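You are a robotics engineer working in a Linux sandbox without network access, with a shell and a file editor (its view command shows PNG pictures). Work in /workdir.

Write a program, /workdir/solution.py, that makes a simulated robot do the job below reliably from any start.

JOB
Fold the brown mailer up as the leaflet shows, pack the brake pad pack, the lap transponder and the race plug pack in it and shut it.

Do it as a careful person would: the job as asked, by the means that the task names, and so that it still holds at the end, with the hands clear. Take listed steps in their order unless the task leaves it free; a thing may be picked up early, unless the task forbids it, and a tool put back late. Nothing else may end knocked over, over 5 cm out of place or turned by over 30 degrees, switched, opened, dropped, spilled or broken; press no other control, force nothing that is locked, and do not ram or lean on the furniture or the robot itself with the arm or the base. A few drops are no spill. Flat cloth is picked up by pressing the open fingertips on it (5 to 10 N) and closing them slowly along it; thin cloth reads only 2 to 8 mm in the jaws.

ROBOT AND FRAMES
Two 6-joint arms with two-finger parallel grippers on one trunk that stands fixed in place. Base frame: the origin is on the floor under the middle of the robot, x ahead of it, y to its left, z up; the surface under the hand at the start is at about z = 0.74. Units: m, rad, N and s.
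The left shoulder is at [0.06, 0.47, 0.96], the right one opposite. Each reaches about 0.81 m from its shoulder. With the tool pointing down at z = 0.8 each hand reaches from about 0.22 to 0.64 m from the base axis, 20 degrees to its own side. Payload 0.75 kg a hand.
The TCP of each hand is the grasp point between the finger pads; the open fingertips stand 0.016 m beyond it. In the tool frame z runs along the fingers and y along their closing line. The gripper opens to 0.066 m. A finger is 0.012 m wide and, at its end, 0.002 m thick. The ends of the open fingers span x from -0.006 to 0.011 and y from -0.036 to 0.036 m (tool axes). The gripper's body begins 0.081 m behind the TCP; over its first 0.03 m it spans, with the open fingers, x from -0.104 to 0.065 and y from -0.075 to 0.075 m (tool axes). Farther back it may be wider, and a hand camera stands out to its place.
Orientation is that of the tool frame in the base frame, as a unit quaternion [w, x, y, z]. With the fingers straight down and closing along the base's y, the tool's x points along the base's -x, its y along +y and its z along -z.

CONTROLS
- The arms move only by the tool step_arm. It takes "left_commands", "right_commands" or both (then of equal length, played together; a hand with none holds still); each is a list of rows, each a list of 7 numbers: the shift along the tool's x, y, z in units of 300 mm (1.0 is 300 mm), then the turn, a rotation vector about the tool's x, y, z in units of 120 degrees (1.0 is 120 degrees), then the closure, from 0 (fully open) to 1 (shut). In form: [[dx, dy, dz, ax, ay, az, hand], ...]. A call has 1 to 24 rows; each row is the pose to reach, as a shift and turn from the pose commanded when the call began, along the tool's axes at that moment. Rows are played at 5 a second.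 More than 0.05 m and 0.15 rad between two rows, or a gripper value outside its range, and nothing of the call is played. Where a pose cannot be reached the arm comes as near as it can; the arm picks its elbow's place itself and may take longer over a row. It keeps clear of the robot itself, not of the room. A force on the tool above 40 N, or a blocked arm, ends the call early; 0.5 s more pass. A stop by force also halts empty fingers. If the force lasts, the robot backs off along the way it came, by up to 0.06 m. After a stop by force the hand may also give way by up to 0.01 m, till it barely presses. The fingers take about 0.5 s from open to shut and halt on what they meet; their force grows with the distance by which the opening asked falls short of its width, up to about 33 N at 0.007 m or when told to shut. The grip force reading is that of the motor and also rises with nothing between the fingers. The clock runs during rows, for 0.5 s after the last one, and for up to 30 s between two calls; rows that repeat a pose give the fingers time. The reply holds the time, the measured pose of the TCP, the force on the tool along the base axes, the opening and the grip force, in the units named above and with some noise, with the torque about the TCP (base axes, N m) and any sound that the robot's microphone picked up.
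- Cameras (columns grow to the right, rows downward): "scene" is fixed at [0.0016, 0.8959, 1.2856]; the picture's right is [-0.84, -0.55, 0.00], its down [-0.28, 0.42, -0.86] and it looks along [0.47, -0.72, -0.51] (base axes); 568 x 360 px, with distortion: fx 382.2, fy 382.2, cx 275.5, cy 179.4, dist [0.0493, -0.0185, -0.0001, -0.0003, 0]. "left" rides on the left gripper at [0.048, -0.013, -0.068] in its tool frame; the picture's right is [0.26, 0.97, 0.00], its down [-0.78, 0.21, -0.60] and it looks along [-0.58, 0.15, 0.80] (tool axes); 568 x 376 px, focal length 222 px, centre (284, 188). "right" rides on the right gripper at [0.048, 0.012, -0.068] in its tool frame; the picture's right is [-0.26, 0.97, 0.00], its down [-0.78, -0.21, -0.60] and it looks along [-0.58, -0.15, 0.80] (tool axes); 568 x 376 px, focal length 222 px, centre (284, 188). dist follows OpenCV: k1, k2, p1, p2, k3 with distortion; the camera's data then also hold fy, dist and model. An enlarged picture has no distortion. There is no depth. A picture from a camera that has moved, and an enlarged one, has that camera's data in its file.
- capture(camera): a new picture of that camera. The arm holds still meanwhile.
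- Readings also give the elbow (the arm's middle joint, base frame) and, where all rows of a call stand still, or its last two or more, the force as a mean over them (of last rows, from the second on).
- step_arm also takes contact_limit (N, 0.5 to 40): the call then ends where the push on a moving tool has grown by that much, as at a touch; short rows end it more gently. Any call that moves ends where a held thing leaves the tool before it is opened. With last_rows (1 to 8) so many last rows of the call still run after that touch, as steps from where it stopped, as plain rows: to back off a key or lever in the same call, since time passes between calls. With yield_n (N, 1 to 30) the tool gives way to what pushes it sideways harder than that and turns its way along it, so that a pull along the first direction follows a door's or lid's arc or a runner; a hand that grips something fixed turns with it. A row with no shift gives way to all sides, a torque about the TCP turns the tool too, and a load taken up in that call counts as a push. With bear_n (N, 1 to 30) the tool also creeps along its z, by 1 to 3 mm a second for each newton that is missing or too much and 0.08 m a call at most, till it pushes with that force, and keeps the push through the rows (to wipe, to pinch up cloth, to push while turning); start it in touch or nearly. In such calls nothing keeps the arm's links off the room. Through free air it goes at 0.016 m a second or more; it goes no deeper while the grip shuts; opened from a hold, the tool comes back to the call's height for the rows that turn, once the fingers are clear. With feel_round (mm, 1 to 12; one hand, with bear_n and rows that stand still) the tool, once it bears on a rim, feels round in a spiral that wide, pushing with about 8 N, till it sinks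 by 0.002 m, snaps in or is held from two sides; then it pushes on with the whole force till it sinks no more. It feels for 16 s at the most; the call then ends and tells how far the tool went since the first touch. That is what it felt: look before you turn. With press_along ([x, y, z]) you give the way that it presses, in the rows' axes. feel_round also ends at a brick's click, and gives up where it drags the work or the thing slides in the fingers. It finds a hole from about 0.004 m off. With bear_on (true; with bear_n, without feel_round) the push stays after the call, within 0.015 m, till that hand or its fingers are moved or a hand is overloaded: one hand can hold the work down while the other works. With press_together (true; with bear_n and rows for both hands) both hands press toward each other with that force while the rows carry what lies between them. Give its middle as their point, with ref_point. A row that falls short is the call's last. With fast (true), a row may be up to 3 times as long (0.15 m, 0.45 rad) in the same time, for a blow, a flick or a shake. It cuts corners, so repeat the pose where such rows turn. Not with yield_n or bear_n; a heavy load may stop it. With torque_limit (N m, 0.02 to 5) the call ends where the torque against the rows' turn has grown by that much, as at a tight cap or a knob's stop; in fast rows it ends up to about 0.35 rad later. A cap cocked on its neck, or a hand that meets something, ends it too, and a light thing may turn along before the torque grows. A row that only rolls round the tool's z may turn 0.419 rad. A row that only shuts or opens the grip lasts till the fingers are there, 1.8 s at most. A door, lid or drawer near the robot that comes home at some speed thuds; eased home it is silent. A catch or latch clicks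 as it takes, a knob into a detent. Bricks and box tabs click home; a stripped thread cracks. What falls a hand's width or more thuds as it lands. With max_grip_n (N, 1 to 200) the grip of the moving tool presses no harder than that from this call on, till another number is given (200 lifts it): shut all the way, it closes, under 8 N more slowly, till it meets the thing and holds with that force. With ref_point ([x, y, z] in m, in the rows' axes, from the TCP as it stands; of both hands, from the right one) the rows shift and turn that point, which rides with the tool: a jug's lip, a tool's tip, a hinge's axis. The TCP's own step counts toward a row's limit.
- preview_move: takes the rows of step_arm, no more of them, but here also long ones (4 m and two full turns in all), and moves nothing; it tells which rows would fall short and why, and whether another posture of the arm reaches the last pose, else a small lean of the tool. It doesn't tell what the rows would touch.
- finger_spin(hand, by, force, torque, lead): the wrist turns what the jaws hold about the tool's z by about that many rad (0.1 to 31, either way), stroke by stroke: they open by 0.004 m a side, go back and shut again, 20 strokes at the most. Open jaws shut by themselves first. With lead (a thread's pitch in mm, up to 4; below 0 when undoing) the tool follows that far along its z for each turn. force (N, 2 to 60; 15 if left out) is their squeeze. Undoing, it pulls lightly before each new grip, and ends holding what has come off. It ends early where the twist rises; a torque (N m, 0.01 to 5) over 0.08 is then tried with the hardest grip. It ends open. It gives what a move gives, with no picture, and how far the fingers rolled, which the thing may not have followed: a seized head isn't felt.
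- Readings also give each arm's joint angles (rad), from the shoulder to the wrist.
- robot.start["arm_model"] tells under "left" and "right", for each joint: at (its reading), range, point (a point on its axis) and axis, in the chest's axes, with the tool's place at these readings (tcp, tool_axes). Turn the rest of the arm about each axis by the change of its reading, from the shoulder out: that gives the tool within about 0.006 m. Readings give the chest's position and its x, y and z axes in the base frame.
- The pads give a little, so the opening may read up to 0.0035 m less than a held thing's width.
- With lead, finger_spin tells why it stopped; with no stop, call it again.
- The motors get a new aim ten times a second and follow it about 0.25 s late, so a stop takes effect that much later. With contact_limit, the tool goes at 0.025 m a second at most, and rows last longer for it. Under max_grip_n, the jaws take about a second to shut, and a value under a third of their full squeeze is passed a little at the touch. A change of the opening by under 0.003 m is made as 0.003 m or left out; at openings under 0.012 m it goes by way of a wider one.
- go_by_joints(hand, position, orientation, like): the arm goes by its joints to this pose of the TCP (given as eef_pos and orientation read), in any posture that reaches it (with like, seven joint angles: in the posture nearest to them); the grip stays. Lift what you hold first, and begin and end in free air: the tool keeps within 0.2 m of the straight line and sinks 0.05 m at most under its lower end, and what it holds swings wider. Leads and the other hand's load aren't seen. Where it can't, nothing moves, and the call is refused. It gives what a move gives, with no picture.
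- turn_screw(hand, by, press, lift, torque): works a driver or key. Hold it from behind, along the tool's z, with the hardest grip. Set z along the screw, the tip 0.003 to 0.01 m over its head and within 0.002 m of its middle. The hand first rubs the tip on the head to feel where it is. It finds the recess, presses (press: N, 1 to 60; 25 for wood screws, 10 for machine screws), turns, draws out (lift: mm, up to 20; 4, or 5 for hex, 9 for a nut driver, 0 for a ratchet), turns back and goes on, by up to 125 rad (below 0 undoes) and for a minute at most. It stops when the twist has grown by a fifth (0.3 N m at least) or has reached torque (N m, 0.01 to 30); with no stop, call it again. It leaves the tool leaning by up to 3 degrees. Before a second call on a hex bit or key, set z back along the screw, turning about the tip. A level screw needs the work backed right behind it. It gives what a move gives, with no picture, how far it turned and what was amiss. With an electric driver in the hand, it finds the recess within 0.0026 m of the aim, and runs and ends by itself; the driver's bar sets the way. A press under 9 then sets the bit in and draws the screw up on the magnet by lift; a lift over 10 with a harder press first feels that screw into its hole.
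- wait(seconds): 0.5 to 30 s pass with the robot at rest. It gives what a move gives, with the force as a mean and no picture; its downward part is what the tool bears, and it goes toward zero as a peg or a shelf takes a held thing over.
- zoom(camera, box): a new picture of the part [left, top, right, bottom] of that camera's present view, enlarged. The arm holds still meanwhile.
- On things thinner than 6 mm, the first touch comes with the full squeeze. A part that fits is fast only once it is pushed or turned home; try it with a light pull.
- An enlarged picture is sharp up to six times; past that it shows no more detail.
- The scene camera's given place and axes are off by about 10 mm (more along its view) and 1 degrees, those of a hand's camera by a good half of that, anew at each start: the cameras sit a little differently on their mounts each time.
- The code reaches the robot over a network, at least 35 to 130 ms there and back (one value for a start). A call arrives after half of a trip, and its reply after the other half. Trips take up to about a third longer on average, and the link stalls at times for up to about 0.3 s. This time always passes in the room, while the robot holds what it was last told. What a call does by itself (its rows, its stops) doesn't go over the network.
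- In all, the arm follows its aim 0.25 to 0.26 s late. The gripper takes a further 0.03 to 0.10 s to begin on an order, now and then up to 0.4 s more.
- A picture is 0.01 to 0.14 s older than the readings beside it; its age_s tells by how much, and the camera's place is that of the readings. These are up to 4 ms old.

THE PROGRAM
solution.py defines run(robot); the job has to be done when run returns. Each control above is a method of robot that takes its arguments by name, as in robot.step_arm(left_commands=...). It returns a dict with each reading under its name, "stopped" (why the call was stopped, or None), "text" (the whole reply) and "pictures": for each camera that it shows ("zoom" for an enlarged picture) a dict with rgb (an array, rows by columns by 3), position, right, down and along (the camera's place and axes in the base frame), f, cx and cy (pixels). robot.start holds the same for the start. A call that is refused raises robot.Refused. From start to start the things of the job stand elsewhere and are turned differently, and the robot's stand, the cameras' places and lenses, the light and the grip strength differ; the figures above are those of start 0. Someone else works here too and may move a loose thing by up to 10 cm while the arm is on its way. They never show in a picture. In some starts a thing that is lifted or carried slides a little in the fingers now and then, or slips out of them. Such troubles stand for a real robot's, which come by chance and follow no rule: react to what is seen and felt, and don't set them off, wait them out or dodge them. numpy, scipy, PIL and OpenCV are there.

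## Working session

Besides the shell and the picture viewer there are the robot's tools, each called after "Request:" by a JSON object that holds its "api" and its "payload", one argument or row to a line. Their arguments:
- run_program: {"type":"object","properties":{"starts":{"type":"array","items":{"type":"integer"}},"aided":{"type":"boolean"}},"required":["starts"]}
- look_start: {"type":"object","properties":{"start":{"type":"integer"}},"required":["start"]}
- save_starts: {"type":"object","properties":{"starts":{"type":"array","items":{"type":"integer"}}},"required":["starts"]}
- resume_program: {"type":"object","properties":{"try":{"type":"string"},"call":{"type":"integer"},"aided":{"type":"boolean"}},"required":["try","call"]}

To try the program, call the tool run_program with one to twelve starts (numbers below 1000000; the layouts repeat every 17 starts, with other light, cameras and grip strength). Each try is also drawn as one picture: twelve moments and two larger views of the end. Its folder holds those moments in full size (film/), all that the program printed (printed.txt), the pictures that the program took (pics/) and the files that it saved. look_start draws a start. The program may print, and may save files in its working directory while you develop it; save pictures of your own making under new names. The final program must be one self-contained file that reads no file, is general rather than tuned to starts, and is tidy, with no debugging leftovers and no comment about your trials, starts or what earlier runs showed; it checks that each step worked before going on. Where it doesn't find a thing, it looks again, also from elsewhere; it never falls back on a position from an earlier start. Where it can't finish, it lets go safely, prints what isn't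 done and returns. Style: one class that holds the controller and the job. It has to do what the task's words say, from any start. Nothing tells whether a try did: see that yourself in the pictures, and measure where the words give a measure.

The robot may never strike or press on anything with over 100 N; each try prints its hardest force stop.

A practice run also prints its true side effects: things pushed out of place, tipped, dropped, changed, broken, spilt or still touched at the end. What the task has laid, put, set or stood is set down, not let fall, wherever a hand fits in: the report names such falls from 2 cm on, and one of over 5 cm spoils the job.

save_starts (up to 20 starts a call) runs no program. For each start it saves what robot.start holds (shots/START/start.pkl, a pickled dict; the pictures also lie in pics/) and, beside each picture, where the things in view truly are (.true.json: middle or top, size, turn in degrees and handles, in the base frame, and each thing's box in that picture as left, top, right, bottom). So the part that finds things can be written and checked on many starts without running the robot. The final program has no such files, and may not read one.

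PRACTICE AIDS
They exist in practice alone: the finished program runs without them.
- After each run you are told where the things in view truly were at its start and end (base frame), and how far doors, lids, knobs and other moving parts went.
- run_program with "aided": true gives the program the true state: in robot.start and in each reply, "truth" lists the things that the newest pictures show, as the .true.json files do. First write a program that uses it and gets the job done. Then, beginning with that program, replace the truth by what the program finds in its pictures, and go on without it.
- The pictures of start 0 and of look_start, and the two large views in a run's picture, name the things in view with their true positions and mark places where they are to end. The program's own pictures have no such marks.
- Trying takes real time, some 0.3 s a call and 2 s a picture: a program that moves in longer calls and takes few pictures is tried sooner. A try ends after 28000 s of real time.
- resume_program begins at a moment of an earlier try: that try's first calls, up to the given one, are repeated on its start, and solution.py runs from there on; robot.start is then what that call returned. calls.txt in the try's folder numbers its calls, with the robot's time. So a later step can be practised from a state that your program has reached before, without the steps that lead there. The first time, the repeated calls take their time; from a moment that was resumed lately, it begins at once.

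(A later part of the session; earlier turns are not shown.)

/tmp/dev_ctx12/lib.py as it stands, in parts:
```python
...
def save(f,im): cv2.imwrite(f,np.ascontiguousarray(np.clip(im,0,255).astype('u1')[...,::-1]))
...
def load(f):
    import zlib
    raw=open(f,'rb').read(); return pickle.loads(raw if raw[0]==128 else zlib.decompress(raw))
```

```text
truly, parts that move: brown mailer left outer wall turns from 90 (shut) to 0 (open) degrees: -0 at the start, -0 to 90.5 on the way, 89.6 at the end; brown mailer left front ear turns from 90 (shut) to 0 (open) degrees: -0 at the start, -39 to 159.6 on the way, 89.5 at the end; brown mailer front wall turns from 90 (shut) to 0 (open) degrees: 0 at the start, -0.1 to 149.6 on the way, 89.2 at the end; brown mailer left wall top turns from 90 (shut) to 0 (open) degrees: 0 at the start, -0.4 to 98.9 on the way, 81.2 at the end; brown mailer left back ear turns from 90 (shut) to 0 (open) degrees: 0 at the start, -27.9 to 159.4 on the way, 89.5 at the end; brown mailer back wall turns from 90 (shut) to 0 (open) degrees: -0 at the start, -0 to 148.3 on the way, 91.2 at the end; brown mailer right inner wall turns from 90 (shut) to 0 (open) degrees: 0 at the start, 0 to 107.2 on the way, 98.1 at the end; brown mailer left inner wall turns from 90 (shut) to 0 (open) degrees: 0 at the start, 0 to 105.4 on the way, 98 at the end
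The mailer is folded, packed and shut.

start 800003: the program ran to its end; ended at 959 s after 510 calls; force stops 0; side effects: none; picture: runs/090_start800003/film.png
truly, at the start (base frame, m): brown mailer middle [0.483, 0.195, 0.741], turned 33.0 degrees; brake pad pack middle [0.308, 0.513, 0.748], turned 66.0 degrees; brown mailer inside top [0.481, 0.198, 0.743], turned 33.0 degrees; lap transponder middle [0.477, -0.118, 0.749], turned -170.0 degrees; race plug pack middle [0.519, -0.265, 0.751], turned 111.0 degrees; brown mailer back wall middle [0.438, 0.265, 0.741], turned to -0.0 degrees (shut 90.0, open 0.0); brown mailer lid middle [0.394, 0.334, 0.741], turned to -0.0 degrees (shut 90.0, open 0.0); brown mailer left back ear middle [0.347, 0.205, 0.741], turned to 0.0 degrees (shut 90.0, open 0.0); brown mailer left lid wing middle [0.311, 0.281, 0.741], turned to 0.0 degrees (shut 90.0, open 0.0); brown mailer left outer wall middle [0.384, 0.131, 0.741], turned to -0.0 degrees (shut 90.0, open 0.0); brown mailer right back ear middle [0.53, 0.323, 0.741], turned to 0.0 degrees (shut 90.0, open 0.0); brown mailer right lid wing middle [0.476, 0.388, 0.741], turned to 0.0 degrees (shut 90.0, open 0.0); brown mailer tuck flap middle [0.351, 0.4, 0.741], turned to -0.0 degrees (shut 90.0, open 0.0); brown mailer left wall top middle [0.356, 0.113, 0.741], turned to 0.0 degrees (shut 90.0, open 0.0); brown mailer right outer wall middle [0.582, 0.259, 0.741], turned to -0.0 degrees (shut 90.0, open 0.0); brown mailer left inner wall middle [0.329, 0.096, 0.741], turned to 0.0 degrees (shut 90.0, open 0.0)
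truly, at the end (base frame, m): brown mailer middle [0.384, -0.003, 0.741], turned -86.0 degrees; brown mailer left wall top middle [0.377, 0.082, 0.801], turned to 80.9 degrees (shut 90.0, open 0.0); brown mailer right wall top middle [0.39, -0.088, 0.801], turned to 80.2 degrees (shut 90.0, open 0.0); brown mailer left outer wall middle [0.377, 0.085, 0.771], turned to 89.6 degrees (shut 90.0, open 0.0); brown mailer left lid wing middle [0.378, 0.074, 0.778], turned to 88.9 degrees (shut 90.0, open 0.0); brown mailer right outer wall middle [0.39, -0.091, 0.771], turned to 89.6 degrees (shut 90.0, open 0.0); brown mailer left inner wall middle [0.378, 0.078, 0.773], turned to 98.3 degrees (shut 90.0, open 0.0); brown mailer right lid wing middle [0.39, -0.078, 0.778], turned to 94.1 degrees (shut 90.0, open 0.0); brown mailer right inner wall middle [0.39, -0.084, 0.773], turned to 99.0 degrees (shut 90.0, open 0.0); brown mailer lid middle [0.384, -0.003, 0.8], turned to 89.9 degrees (shut 90.0, open 0.0); brown mailer tuck flap middle [0.332, -0.007, 0.773], turned to 89.7 degrees (shut 90.0, open 0.0); brown mailer front wall middle [0.329, -0.007, 0.771], turned to 89.3 degrees (shut 90.0, open 0.0); brown mailer back wall middle [0.437, 0.001, 0.771], turned to 91.1 degrees (shut 90.0, open 0.0)
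truly, parts that move: brown mailer back wall turns from 90 (shut) to 0 (open) degrees: -0 at the start, -0 to 148.5 on the way, 91.1 at the end; brown mailer lid turns from 90 (shut) to 0 (open) degrees: -0 at the start, -7.6 to 89.9 on the way, 89.9 at the end; brown mailer left back ear turns from 90 (shut) to 0 (open) degrees: 0 at the start, -28.5 to 160.3 on the way, 90 at the end; brown mailer left lid wing turns from 90 (shut) to 0 (open) degrees: 0 at the start, -0.5 to 156.9 on the way, 88.9 at the end; brown mailer left outer wall turns from 90 (shut) to 0 (open) degrees: -0 at the start, -0 to 90.4 on the way, 89.6 at the end; brown mailer right back ear turns from 90 (shut) to 0 (open) degrees: 0 at the start, -28.5 to 156.1 on the way, 89.5 at the end; brown mailer right lid wing turns from 90 (shut) to 0 (open) degrees: 0 at the start, 0 to 159.2 on the way, 94.1 at the end; brown mailer tuck flap turns from 90 (shut) to 0 (open) degrees: -0 at the start, -1.5 to 112.3 on the way, 89.7 at the end
The mailer is folded, packed and shut.

start 800005: the program ran to its end; ended at 907 s after 478 calls; force stops 0; side effects: none; picture: runs/090_start800005/film.png
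truly, at the start (base frame, m): brown mailer middle [0.293, -0.065, 0.741], turned -105.0 degrees; brake pad pack middle [0.364, 0.303, 0.748], turned 111.0 degrees; brown mailer inside top [0.297, -0.066, 0.743], turned -105.0 degrees; lap transponder middle [0.271, -0.397, 0.749], turned -169.0 degrees; race plug pack middle [0.394, -0.286, 0.751], turned 20.0 degrees; brown mailer left outer wall middle [0.324, 0.049, 0.741], turned to -0.0 degrees (shut 90.0, open 0.0); brown mailer left front ear middle [0.242, 0.061, 0.741], turned to -0.0 degrees (shut 90.0, open 0.0); brown mailer left wall top middle [0.333, 0.08, 0.741], turned to 0.0 degrees (shut 90.0, open 0.0); brown mailer right lid wing middle [0.427, -0.204, 0.741], turned to 0.0 degrees (shut 90.0, open 0.0); brown mailer right inner wall middle [0.244, -0.242, 0.741], turned to 0.0 degrees (shut 90.0, open 0.0); brown mailer right back ear middle [0.343, -0.192, 0.741], turned to 0.0 degrees (shut 90.0, open 0.0); brown mailer left inner wall middle [0.341, 0.111, 0.741], turned to 0.0 degrees (shut 90.0, open 0.0); brown mailer front wall middle [0.213, -0.043, 0.741], turned to 0.0 degrees (shut 90.0, open 0.0); brown mailer left back ear middle [0.401, 0.018, 0.741], turned to 0.0 degrees (shut 90.0, open 0.0); brown mailer right wall top middle [0.253, -0.211, 0.741], turned to 0.0 degrees (shut 90.0, open 0.0); brown mailer back wall middle [0.373, -0.087, 0.741], turned to -0.0 degrees (shut 90.0, open 0.0)
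truly, at the end (base frame, m): brown mailer middle [0.385, 0.003, 0.741], turned -88.0 degrees; brown mailer left wall top middle [0.382, 0.088, 0.801], turned to 81.3 degrees (shut 90.0, open 0.0); brown mailer right wall top middle [0.387, -0.083, 0.801], turned to 81.3 degrees (shut 90.0, open 0.0); brown mailer left outer wall middle [0.382, 0.091, 0.771], turned to 89.6 degrees (shut 90.0, open 0.0); brown mailer right front ear middle [0.357, -0.083, 0.77], turned to 89.5 degrees (shut 90.0, open 0.0); brown mailer left inner wall middle [0.383, 0.084, 0.773], turned to 97.9 degrees (shut 90.0, open 0.0); brown mailer right outer wall middle [0.387, -0.086, 0.771], turned to 89.6 degrees (shut 90.0, open 0.0); brown mailer left lid wing middle [0.384, 0.079, 0.777], turned to 92.2 degrees (shut 90.0, open 0.0); brown mailer right lid wing middle [0.388, -0.075, 0.777], turned to 89.3 degrees (shut 90.0, open 0.0); brown mailer right inner wall middle [0.387, -0.079, 0.773], turned to 98.0 degrees (shut 90.0, open 0.0); brown mailer lid middle [0.385, 0.003, 0.798], turned to 91.3 degrees (shut 90.0, open 0.0); brown mailer front wall middle [0.331, 0.001, 0.771], turned to 89.3 degrees (shut 90.0, open 0.0); brown mailer tuck flap middle [0.334, 0.001, 0.77], turned to 88.3 degrees (shut 90.0, open 0.0); brown mailer back wall middle [0.438, 0.004, 0.771], turned to 91.2 degrees (shut 90.0, open 0.0); mailer leaflet middle [0.661, -0.216, 0.873], turned -101.0 degrees
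truly, parts that move: brown mailer left outer wall turns from 90 (shut) to 0 (open) degrees: -0 at the start, -0 to 90.5 on the way, 89.6 at the end; brown mailer left front ear turns from 90 (shut) to 0 (open) degrees: -0 at the start, -39.2 to 158.8 on the way, 89.7 at the end; brown mailer left wall top turns from 90 (shut) to 0 (open) degrees: 0 at the start, -0.4 to 99 on the way, 81.3 at the end; brown mailer right lid wing turns from 90 (shut) to 0 (open) degrees: 0 at the start, -0.7 to 156.7 on the way, 89.3 at the end; brown mailer right inner wall turns from 90 (shut) to 0 (open) degrees: 0 at the start, 0 to 104.8 on the way, 98 at the end; brown mailer right back ear turns from 90 (shut) to 0 (open) degrees: 0 at the start, -28.4 to 160.2 on the way, 89.5 at the end; brown mailer left inner wall turns from 90 (shut) to 0 (open) degrees: 0 at the start, 0 to 103.5 on the way, 97.9 at the end; brown mailer front wall turns from 90 (shut) to 0 (open) degrees: 0 at the start, 0 to 149.6 on the way, 89.3 at the end
The mailer is folded, packed and shut.

start 800006: the program ran to its end; ended at 860 s after 473 calls; force stops 0; side effects: none; picture: runs/090_start800006/film.png
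truly, at the start (base frame, m): brown mailer middle [0.341, -0.123, 0.741], turned -81.0 degrees; brake pad pack middle [0.424, 0.207, 0.748], turned -102.0 degrees; brown mailer inside top [0.345, -0.122, 0.743], turned -81.0 degrees; lap transponder middle [0.396, -0.424, 0.749], turned -158.0 degrees; race plug pack middle [0.521, -0.366, 0.751], turned 149.0 degrees; brown mailer left outer wall middle [0.323, -0.006, 0.741], turned to -0.0 degrees (shut 90.0, open 0.0); brown mailer left front ear middle [0.243, -0.028, 0.741], turned to -0.0 degrees (shut 90.0, open 0.0); brown mailer left wall top middle [0.318, 0.026, 0.741], turned to 0.0 degrees (shut 90.0, open 0.0); brown mailer left inner wall middle [0.313, 0.058, 0.741], turned to 0.0 degrees (shut 90.0, open 0.0); brown mailer front wall middle [0.259, -0.135, 0.741], turned to 0.0 degrees (shut 90.0, open 0.0); brown mailer left back ear middle [0.405, -0.003, 0.741], turned to 0.0 degrees (shut 90.0, open 0.0); brown mailer back wall middle [0.423, -0.11, 0.741], turned to -0.0 degrees (shut 90.0, open 0.0); brown mailer left lid wing middle [0.49, 0.0, 0.741], turned to 0.0 degrees (shut 90.0, open 0.0); brown mailer right front ear middle [0.276, -0.243, 0.741], turned to -0.0 degrees (shut 90.0, open 0.0); brown mailer right outer wall middle [0.359, -0.24, 0.741], turned to -0.0 degrees (shut 90.0, open 0.0); brown mailer lid middle [0.504, -0.098, 0.741], turned to -0.0 degrees (shut 90.0, open 0.0)
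truly, at the end (base frame, m): brown mailer middle [0.381, -0.004, 0.741], turned -89.0 degrees; brown mailer left wall top middle [0.379, 0.081, 0.801], turned to 80.5 degrees (shut 90.0, open 0.0); brown mailer right wall top middle [0.383, -0.089, 0.801], turned to 80.0 degrees (shut 90.0, open 0.0); brown mailer left outer wall middle [0.379, 0.084, 0.771], turned to 89.6 degrees (shut 90.0, open 0.0); brown mailer right outer wall middle [0.383, -0.092, 0.771], turned to 89.6 degrees (shut 90.0, open 0.0); brown mailer left inner wall middle [0.379, 0.077, 0.773], turned to 98.7 degrees (shut 90.0, open 0.0); brown mailer right inner wall middle [0.383, -0.085, 0.773], turned to 99.2 degrees (shut 90.0, open 0.0); brown mailer lid middle [0.381, -0.004, 0.798], turned to 91.4 degrees (shut 90.0, open 0.0); brown mailer front wall middle [0.327, -0.005, 0.771], turned to 89.3 degrees (shut 90.0, open 0.0); brown mailer tuck flap middle [0.33, -0.005, 0.77], turned to 88.2 degrees (shut 90.0, open 0.0); brown mailer back wall middle [0.434, -0.003, 0.771], turned to 91.1 degrees (shut 90.0, open 0.0)
truly, parts that move: brown mailer left outer wall turns from 90 (shut) to 0 (open) degrees: -0 at the start, -0 to 90.5 on the way, 89.6 at the end; brown mailer left front ear turns from 90 (shut) to 0 (open) degrees: -0 at the start, -36 to 158.9 on the way, 89.8 at the end; brown mailer left wall top turns from 90 (shut) to 0 (open) degrees: 0 at the start, -0.4 to 99.1 on the way, 80.5 at the end; brown mailer left inner wall turns from 90 (shut) to 0 (open) degrees: 0 at the start, 0 to 100.4 on the way, 98.7 at the end; brown mailer front wall turns from 90 (shut) to 0 (open) degrees: 0 at the start, 0 to 148.8 on the way, 89.3 at the end; brown mailer left back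 ear turns from 90 (shut) to 0 (open) degrees: 0 at the start, -22.6 to 160.7 on the way, 90 at the end; brown mailer back wall turns from 90 (shut) to 0 (open) degrees: -0 at the start, -0 to 146.1 on the way, 91.1 at the end; brown mailer left lid wing turns from 90 (shut) to 0 (open) degrees: 0 at the start, 0 to 157.7 on the way, 89.1 at the end
The mailer is folded, packed and shut.

start 800010: the program ran to its end; ended at 862 s after 464 calls; force stops 0; side effects: none; picture: runs/090_start800010/film.png
truly, at the start (base frame, m): brown mailer middle [0.307, -0.162, 0.741], turned -102.0 degrees; brake pad pack middle [0.426, 0.186, 0.748], turned -173.0 degrees; brown mailer inside top [0.311, -0.163, 0.743], turned -102.0 degrees; lap transponder middle [0.445, -0.453, 0.749], turned 169.0 degrees; race plug pack middle [0.231, -0.442, 0.751], turned 79.0 degrees; brown mailer left front ear middle [0.249, -0.039, 0.741], turned to -0.0 degrees (shut 90.0, open 0.0); brown mailer left outer wall middle [0.331, -0.047, 0.741], turned to -0.0 degrees (shut 90.0, open 0.0); brown mailer left wall top middle [0.338, -0.014, 0.741], turned to 0.0 degrees (shut 90.0, open 0.0); brown mailer left inner wall middle [0.344, 0.017, 0.741], turned to 0.0 degrees (shut 90.0, open 0.0); brown mailer front wall middle [0.225, -0.145, 0.741], turned to -0.0 degrees (shut 90.0, open 0.0); brown mailer right inner wall middle [0.269, -0.341, 0.741], turned to 0.0 degrees (shut 90.0, open 0.0); brown mailer left back ear middle [0.409, -0.073, 0.741], turned to 0.0 degrees (shut 90.0, open 0.0); brown mailer right wall top middle [0.276, -0.31, 0.741], turned to 0.0 degrees (shut 90.0, open 0.0); brown mailer right back ear middle [0.365, -0.285,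 0.741], turned to 0.0 degrees (shut 90.0, open 0.0); brown mailer back wall middle [0.389, -0.179, 0.741], turned to -0.0 degrees (shut 90.0, open 0.0); brown mailer right outer wall middle [0.283, -0.278, 0.741], turned to -0.0 degrees (shut 90.0, open 0.0)
truly, at the end (base frame, m): brown mailer middle [0.387, -0.006, 0.741], turned -87.0 degrees; brown mailer left wall top middle [0.382, 0.079, 0.801], turned to 81.1 degrees (shut 90.0, open 0.0); brown mailer right wall top middle [0.392, -0.091, 0.801], turned to 81.1 degrees (shut 90.0, open 0.0); brown mailer left outer wall middle [0.382, 0.082, 0.771], turned to 89.6 degrees (shut 90.0, open 0.0); brown mailer left lid wing middle [0.383, 0.07, 0.777], turned to 91.6 degrees (shut 90.0, open 0.0); brown mailer left inner wall middle [0.382, 0.075, 0.773], turned to 98.1 degrees (shut 90.0, open 0.0); brown mailer right outer wall middle [0.392, -0.095, 0.771], turned to 89.6 degrees (shut 90.0, open 0.0); brown mailer right inner wall middle [0.392, -0.087, 0.773], turned to 98.1 degrees (shut 90.0, open 0.0); brown mailer right lid wing middle [0.392, -0.082, 0.777], turned to 92.1 degrees (shut 90.0, open 0.0); brown mailer lid middle [0.387, -0.006, 0.799], turned to 90.9 degrees (shut 90.0, open 0.0); brown mailer front wall middle [0.333, -0.01, 0.771], turned to 89.2 degrees (shut 90.0, open 0.0); brown mailer tuck flap middle [0.336, -0.009, 0.771], turned to 88.6 degrees (shut 90.0, open 0.0); brown mailer back wall middle [0.44, -0.003, 0.771], turned to 91.2 degrees (shut 90.0, open 0.0); mailer leaflet middle [0.752, -0.23, 0.873], turned -92.0 degrees
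truly, parts that move: brown mailer left front ear turns from 90 (shut) to 0 (open) degrees: -0 at the start, -42.3 to 158.4 on the way, 89.8 at the end; brown mailer left outer wall turns from 90 (shut) to 0 (open) degrees: -0 at the start, -0 to 90.4 on the way, 89.6 at the end; brown mailer left wall top turns from 90 (shut) to 0 (open) degrees: 0 at the start, -0.4 to 98.5 on the way, 81.1 at the end; brown mailer left inner wall turns from 90 (shut) to 0 (open) degrees: 0 at the start, 0 to 104.5 on the way, 98.1 at the end; brown mailer front wall turns from 90 (shut) to 0 (open) degrees: -0 at the start, -0 to 150.3 on the way, 89.2 at the end; brown mailer right inner wall turns from 90 (shut) to 0 (open) degrees: 0 at the start, 0 to 104.5 on the way, 98.1 at the end; brown mailer left back ear turns from 90 (shut) to 0 (open) degrees: 0 at the start, -28.8 to 160.3 on the way, 89.9 at the end; brown mailer right wall top turns from 90 (shut) to 0 (open) degrees: 0 at the start, -0.4 to 98 on the way, 81.1 at the end
The mailer is folded, packed and shut.

start 800017: the program ran to its end; ended at 865 s after 473 calls; force stops 0; side effects: none; picture: runs/090_start800017/film.png
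truly, at the start (base frame, m): brown mailer middle [0.359, 0.071, 0.741], turned -78.0 degrees; brake pad pack middle [0.332, 0.324, 0.748], turned 167.0 degrees; brown mailer inside top [0.363, 0.072, 0.743], turned -78.0 degrees; lap transponder middle [0.446, -0.355, 0.749], turned 59.0 degrees; race plug pack middle [0.297, -0.264, 0.751], turned 153.0 degrees; brown mailer left back ear middle [0.417, 0.195, 0.741], turned to 0.0 degrees (shut 90.0, open 0.0); brown mailer left outer wall middle [0.334, 0.187, 0.741], turned to -0.0 degrees (shut 90.0, open 0.0); brown mailer left wall top middle [0.327, 0.219, 0.741], turned to 0.0 degrees (shut 90.0, open 0.0); brown mailer back wall middle [0.441, 0.089, 0.741], turned to -0.0 degrees (shut 90.0, open 0.0); brown mailer left inner wall middle [0.321, 0.251, 0.741], turned to 0.0 degrees (shut 90.0, open 0.0); brown mailer left lid wing middle [0.501, 0.202, 0.741], turned to 0.0 degrees (shut 90.0, open 0.0); brown mailer left front ear middle [0.256, 0.161, 0.741], turned to -0.0 degrees (shut 90.0, open 0.0); brown mailer lid middle [0.521, 0.106, 0.741], turned to -0.0 degrees (shut 90.0, open 0.0); brown mailer front wall middle [0.277, 0.054, 0.741], turned to 0.0 degrees (shut 90.0, open 0.0); brown mailer right inner wall middle [0.397, -0.108, 0.741], turned to 0.0 degrees (shut 90.0, open 0.0); brown mailer right front ear middle [0.301, -0.052, 0.741], turned to -0.0 degrees (shut 90.0, open 0.0)
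truly, at the end (base frame, m): brown mailer middle [0.379, -0.001, 0.741], turned -89.0 degrees; brown mailer left wall top middle [0.377, 0.085, 0.801], turned to 80.3 degrees (shut 90.0, open 0.0); brown mailer right wall top middle [0.381, -0.086, 0.801], turned to 80.3 degrees (shut 90.0, open 0.0); brown mailer left outer wall middle [0.377, 0.088, 0.771], turned to 89.6 degrees (shut 90.0, open 0.0); brown mailer left inner wall middle [0.377, 0.081, 0.773], turned to 98.9 degrees (shut 90.0, open 0.0); brown mailer right outer wall middle [0.381, -0.089, 0.771], turned to 89.6 degrees (shut 90.0, open 0.0); brown mailer right inner wall middle [0.381, -0.082, 0.773], turned to 98.9 degrees (shut 90.0, open 0.0); brown mailer right lid wing middle [0.381, -0.077, 0.777], turned to 92.1 degrees (shut 90.0, open 0.0); brown mailer lid middle [0.379, -0.001, 0.798], turned to 91.3 degrees (shut 90.0, open 0.0); brown mailer front wall middle [0.324, -0.002, 0.771], turned to 89.3 degrees (shut 90.0, open 0.0); brown mailer back wall middle [0.432, 0.001, 0.771], turned to 91.1 degrees (shut 90.0, open 0.0); mailer leaflet middle [0.77, -0.088, 0.873], turned -87.0 degrees
truly, parts that move: brown mailer left back ear turns from 90 (shut) to 0 (open) degrees: 0 at the start, -25.7 to 157.1 on the way, 89.5 at the end; brown mailer left outer wall turns from 90 (shut) to 0 (open) degrees: -0 at the start, -0 to 90.4 on the way, 89.6 at the end; brown mailer left wall top turns from 90 (shut) to 0 (open) degrees: 0 at the start, -0.4 to 98.7 on the way, 80.3 at the end; brown mailer back wall turns from 90 (shut) to 0 (open) degrees: -0 at the start, -0 to 147.2 on the way, 91.1 at the end; brown mailer left inner wall turns from 90 (shut) to 0 (open) degrees: 0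 at the start, 0 to 101.2 on the way, 98.9 at the end; brown mailer left lid wing turns from 90 (shut) to 0 (open) degrees: 0 at the start, 0 to 157.5 on the way, 92.9 at the end; brown mailer left front ear turns from 90 (shut) to 0 (open) degrees: -0 at the start, -27.9 to 161.2 on the way, 89.7 at the end; brown mailer lid turns from 90 (shut) to 0 (open) degrees: -0 at the start, -8.7 to 91.3 on the way, 91.3 at the end
The mailer is folded, packed and shut.

start 800004: the program ran to its end; ended at 870 s after 479 calls; force stops 0; side effects: none; picture: runs/090_start800004/film.png
truly, at the start (base frame, m): brown mailer middle [0.445, -0.124, 0.741], turned -134.0 degrees; brake pad pack middle [0.475, 0.143, 0.748], turned 172.0 degrees; brown mailer inside top [0.448, -0.127, 0.743], turned -134.0 degrees; lap transponder middle [0.487, -0.464, 0.749], turned -38.0 degrees; race plug pack middle [0.364, -0.411, 0.751], turned 45.0 degrees; brown mailer front wall middle [0.384, -0.067, 0.741], turned to 0.0 degrees (shut 90.0, open 0.0); brown mailer right front ear middle [0.31, -0.146, 0.741], turned to -0.0 degrees (shut 90.0, open 0.0); brown mailer left front ear middle [0.46, 0.011, 0.741], turned to -0.0 degrees (shut 90.0, open 0.0); brown mailer right outer wall middle [0.363, -0.21, 0.741], turned to -0.0 degrees (shut 90.0, open 0.0); brown mailer right wall top middle [0.341, -0.234, 0.741], turned to 0.0 degrees (shut 90.0, open 0.0); brown mailer left outer wall middle [0.526, -0.039, 0.741], turned to -0.0 degrees (shut 90.0, open 0.0); brown mailer right inner wall middle [0.318, -0.257, 0.741], turned to 0.0 degrees (shut 90.0, open 0.0); brown mailer right back ear middle [0.429, -0.26, 0.741], turned to 0.0 degrees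 (shut 90.0, open 0.0); brown mailer left wall top middle [0.549, -0.015, 0.741], turned to 0.0 degrees (shut 90.0, open 0.0); brown mailer right lid wing middle [0.497, -0.31, 0.741], turned to 0.0 degrees (shut 90.0, open 0.0); brown mailer back wall middle [0.505, -0.182, 0.741], turned to -0.0 degrees (shut 90.0, open 0.0)
truly, at the end (base frame, m): brown mailer middle [0.375, 0.005, 0.741], turned -88.0 degrees; brown mailer left wall top middle [0.372, 0.09, 0.801], turned to 81.5 degrees (shut 90.0, open 0.0); brown mailer right wall top middle [0.378, -0.081, 0.801], turned to 81.3 degrees (shut 90.0, open 0.0); brown mailer left outer wall middle [0.371, 0.093, 0.771], turned to 89.6 degrees (shut 90.0, open 0.0); brown mailer left inner wall middle [0.372, 0.086, 0.773], turned to 97.7 degrees (shut 90.0, open 0.0); brown mailer right outer wall middle [0.378, -0.084, 0.771], turned to 89.6 degrees (shut 90.0, open 0.0); brown mailer right inner wall middle [0.378, -0.077, 0.773], turned to 97.9 degrees (shut 90.0, open 0.0); brown mailer lid middle [0.375, 0.005, 0.798], turned to 91.2 degrees (shut 90.0, open 0.0); brown mailer front wall middle [0.32, 0.003, 0.771], turned to 89.2 degrees (shut 90.0, open 0.0); brown mailer back wall middle [0.428, 0.007, 0.771], turned to 91.2 degrees (shut 90.0, open 0.0)
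truly, parts that move: brown mailer front wall turns from 90 (shut) to 0 (open) degrees: 0 at the start, 0 to 150.8 on the way, 89.2 at the end; brown mailer right front ear turns from 90 (shut) to 0 (open) degrees: -0 at the start, -44 to 161 on the way, 89.5 at the end; brown mailer left front ear turns from 90 (shut) to 0 (open) degrees: -0 at the start, -44 to 160.3 on the way, 89.6 at the end; brown mailer right outer wall turns from 90 (shut) to 0 (open) degrees: -0 at the start, -0 to 90.4 on the way, 89.6 at the end; brown mailer right wall top turns from 90 (shut) to 0 (open) degrees: 0 at the start, -0.4 to 98.8 on the way, 81.3 at the end; brown mailer left outer wall turns from 90 (shut) to 0 (open) degrees: -0 at the start, -0 to 90.4 on the way, 89.6 at the end; brown mailer right inner wall turns from 90 (shut) to 0 (open) degrees: 0 at the start, 0 to 102.4 on the way, 97.9 at the end; brown mailer right back ear turns from 90 (shut) to 0 (open) degrees: 0 at the start, -27.8 to 157.9 on the way, 89.5 at the end
The mailer is folded, packed and shut.
```

```bash
cd /workdir; cat > /tmp/m.py <<'EOF'
import glob,json,numpy as np,cv2
from PIL import Image
tiles=[]
for d in sorted(glob.glob('/workdir/runs/090_*')):
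    fs=sorted(glob.glob(d+'/pics/*.png')); best=None
    for f in fs[int(len(fs)*.7):]:
        j=json.load(open(f[:-4]+'.json')); p=np.array(j['position'])
        if abs(p[1])<.1 and abs(p[0]-.36)<.09 and p[2]>.86 and j['along'][2]<-.55: best=f
    a=np.array(Image.open(best).convert('RGB').resize((320,212))); b=np.array(Image.open(sorted(glob.glob(d+'/film/*.png'))[-1]).convert('RGB').resize((320,212)))
    t=np.hstack([a,b]); cv2.putText(t,d.split('start')[1],(4,16),0,.55,(255,255,255),2); tiles.append(t)
Image.fromarray(np.vstack([np.hstack(tiles[k:k+3]) for k in range(0,12,3)])).save('/tmp/a.png')
EOF
python3 /tmp/m.py; cmp solution.py runs/090_start800004/solution.py && echo same; wc -l solution.py; grep -n "^class \|^import\|^from\|open(\|print(\|truth" solution.py; grep -n "#" solution.py | grep -iv "\-\-\-\-" | cut -c1-160; awk '{ if (length($0)>130) c++ } END {print c+0, "long lines"}' solution.py
```

```text
same
2106 solution.py
7:import re
8:from contextlib import suppress
9:from functools import cache, partial
10:from itertools import product
12:import cv2
13:import numpy as np
14:from scipy.ndimage import map_coordinates
15:from scipy.optimize import minimize
16:from scipy.spatial.transform import Rotation
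332:class Stuck(Exception):
336:class Slipped(Exception):
340:class Packer:
2100:                print("Stopped: %s. Not done: %s." % (reason, "; ".join(name for name, _ in steps[number:])))
2102:        print("The mailer is folded, packed and shut.")
36:# The part of the table that the blank and the hands sweep while folding, and where the blank can be pressed to slide it.
44:# Poses to look from, for the left hand: place, azimuth, tilt and roll.
50:# How far from its expected place an edge is looked for, in the rounds of a calibration.
54:# How the ears are pushed: their side of the floor, the fingertip's heights and the tool's slants along the way.
58:# The things to pack: length, width and height.
61:# Where along the floor each thing goes, and how far the fingers slant towards the side wall to get it there.
64:# The arm: shoulder places, links, joint ranges and how the soft joints behave.
81:# The hand cameras on their mounts, in the tool frame.
89:# The right half of the blank: for each panel its parent, hinge point, hinge axis and outline.
818:            # The errors change with posture, so a later fit relies on this one only in part.
1022:            # Seen at a low angle, the table may shine and lose its colour, so steep views count most.
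1249:        # An edge that seems only a little raised may really lie flat, so the fingertip then comes in along the table.
1455:            # Where glare keeps spoiling this view, a glimpse confirms the place that was just seen from elsewhere.
0 long linesgrep: warning: stray \ before -
grep: warning: stray \ before -
grep: warning: stray \ before -
```

View /tmp/a.png

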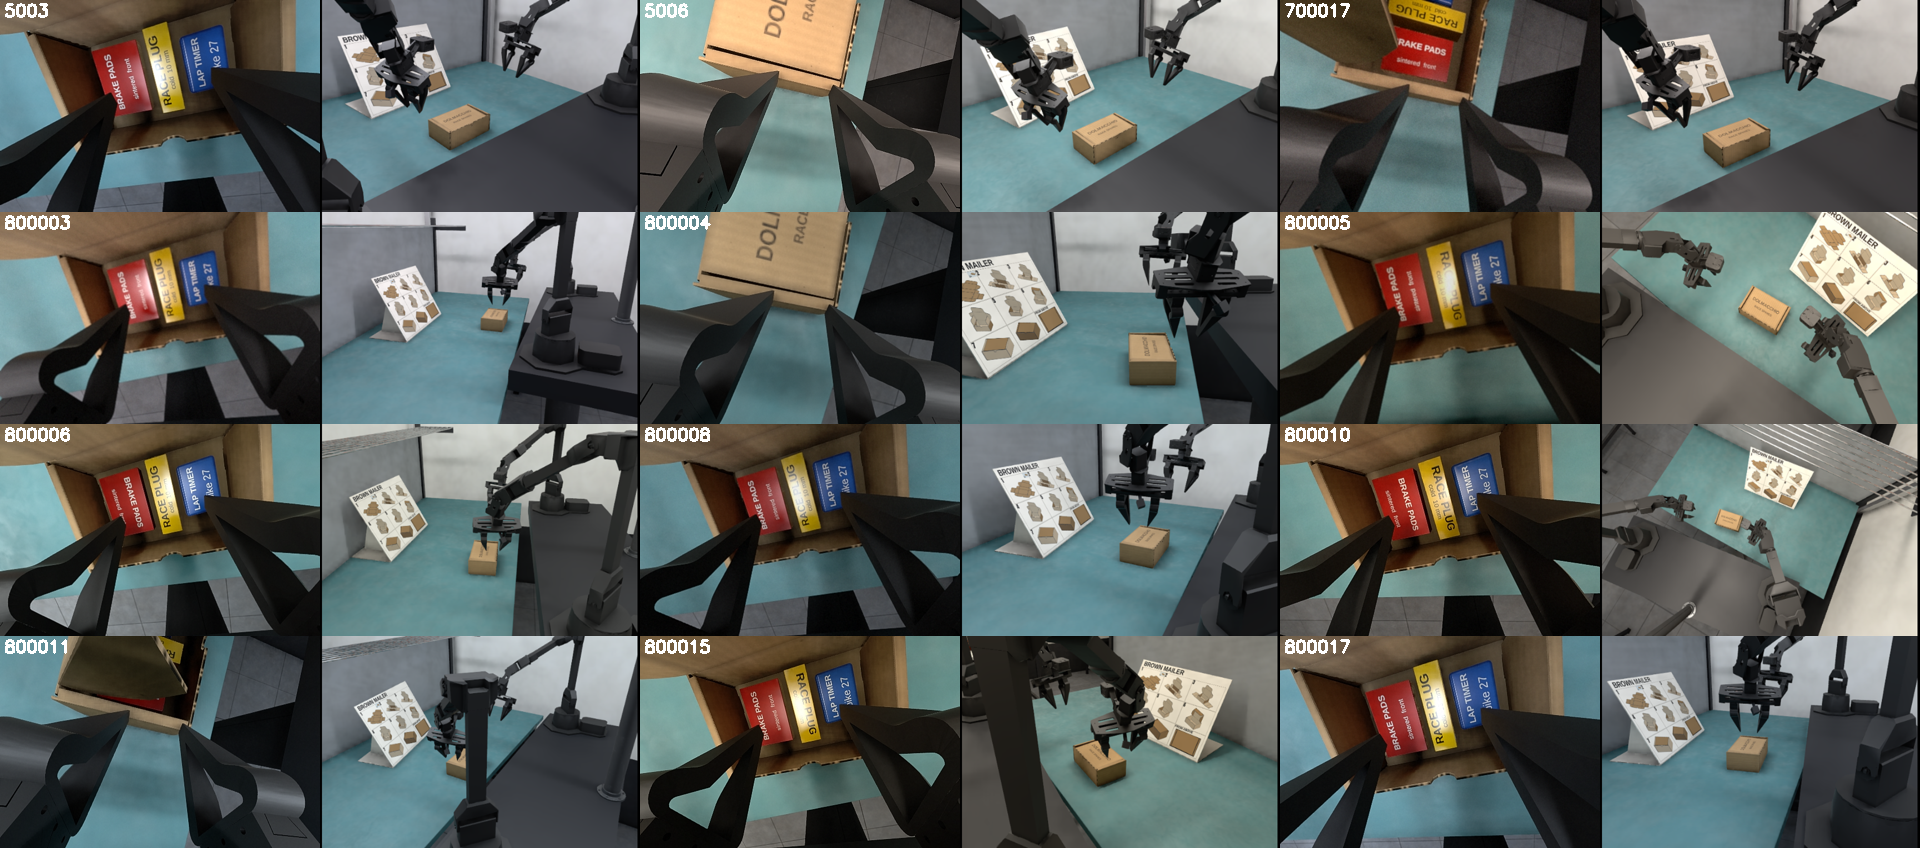

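```bash
cd /workdir && python3 - <<'EOF'
import glob,json,numpy as np,cv2
from PIL import Image
tiles=[]
for n in (5006,700017,800004,800011):
    fs=sorted(glob.glob('/workdir/runs/090_start%d/pics/*.png'%n)); best=None
    for f in fs[int(len(fs)*.7):]:
        j=json.load(open(f[:-4]+'.json')); p=np.array(j['position'])
        if abs(p[1])<.06 and abs(p[0]-.36)<.09 and p[2]>.86 and j['along'][2]<-.55 and abs(j['right'][1])>.8: best=f
    t=np.array(Image.open(best).convert('RGB').resize((400,265))); cv2.putText(t,str(n),(4,16),0,.55,(255,255,255),2); tiles.append(t)
Image.fromarray(np.hstack(tiles)).save('/tmp/a.png')
EOF
```

```text
(no output)
```

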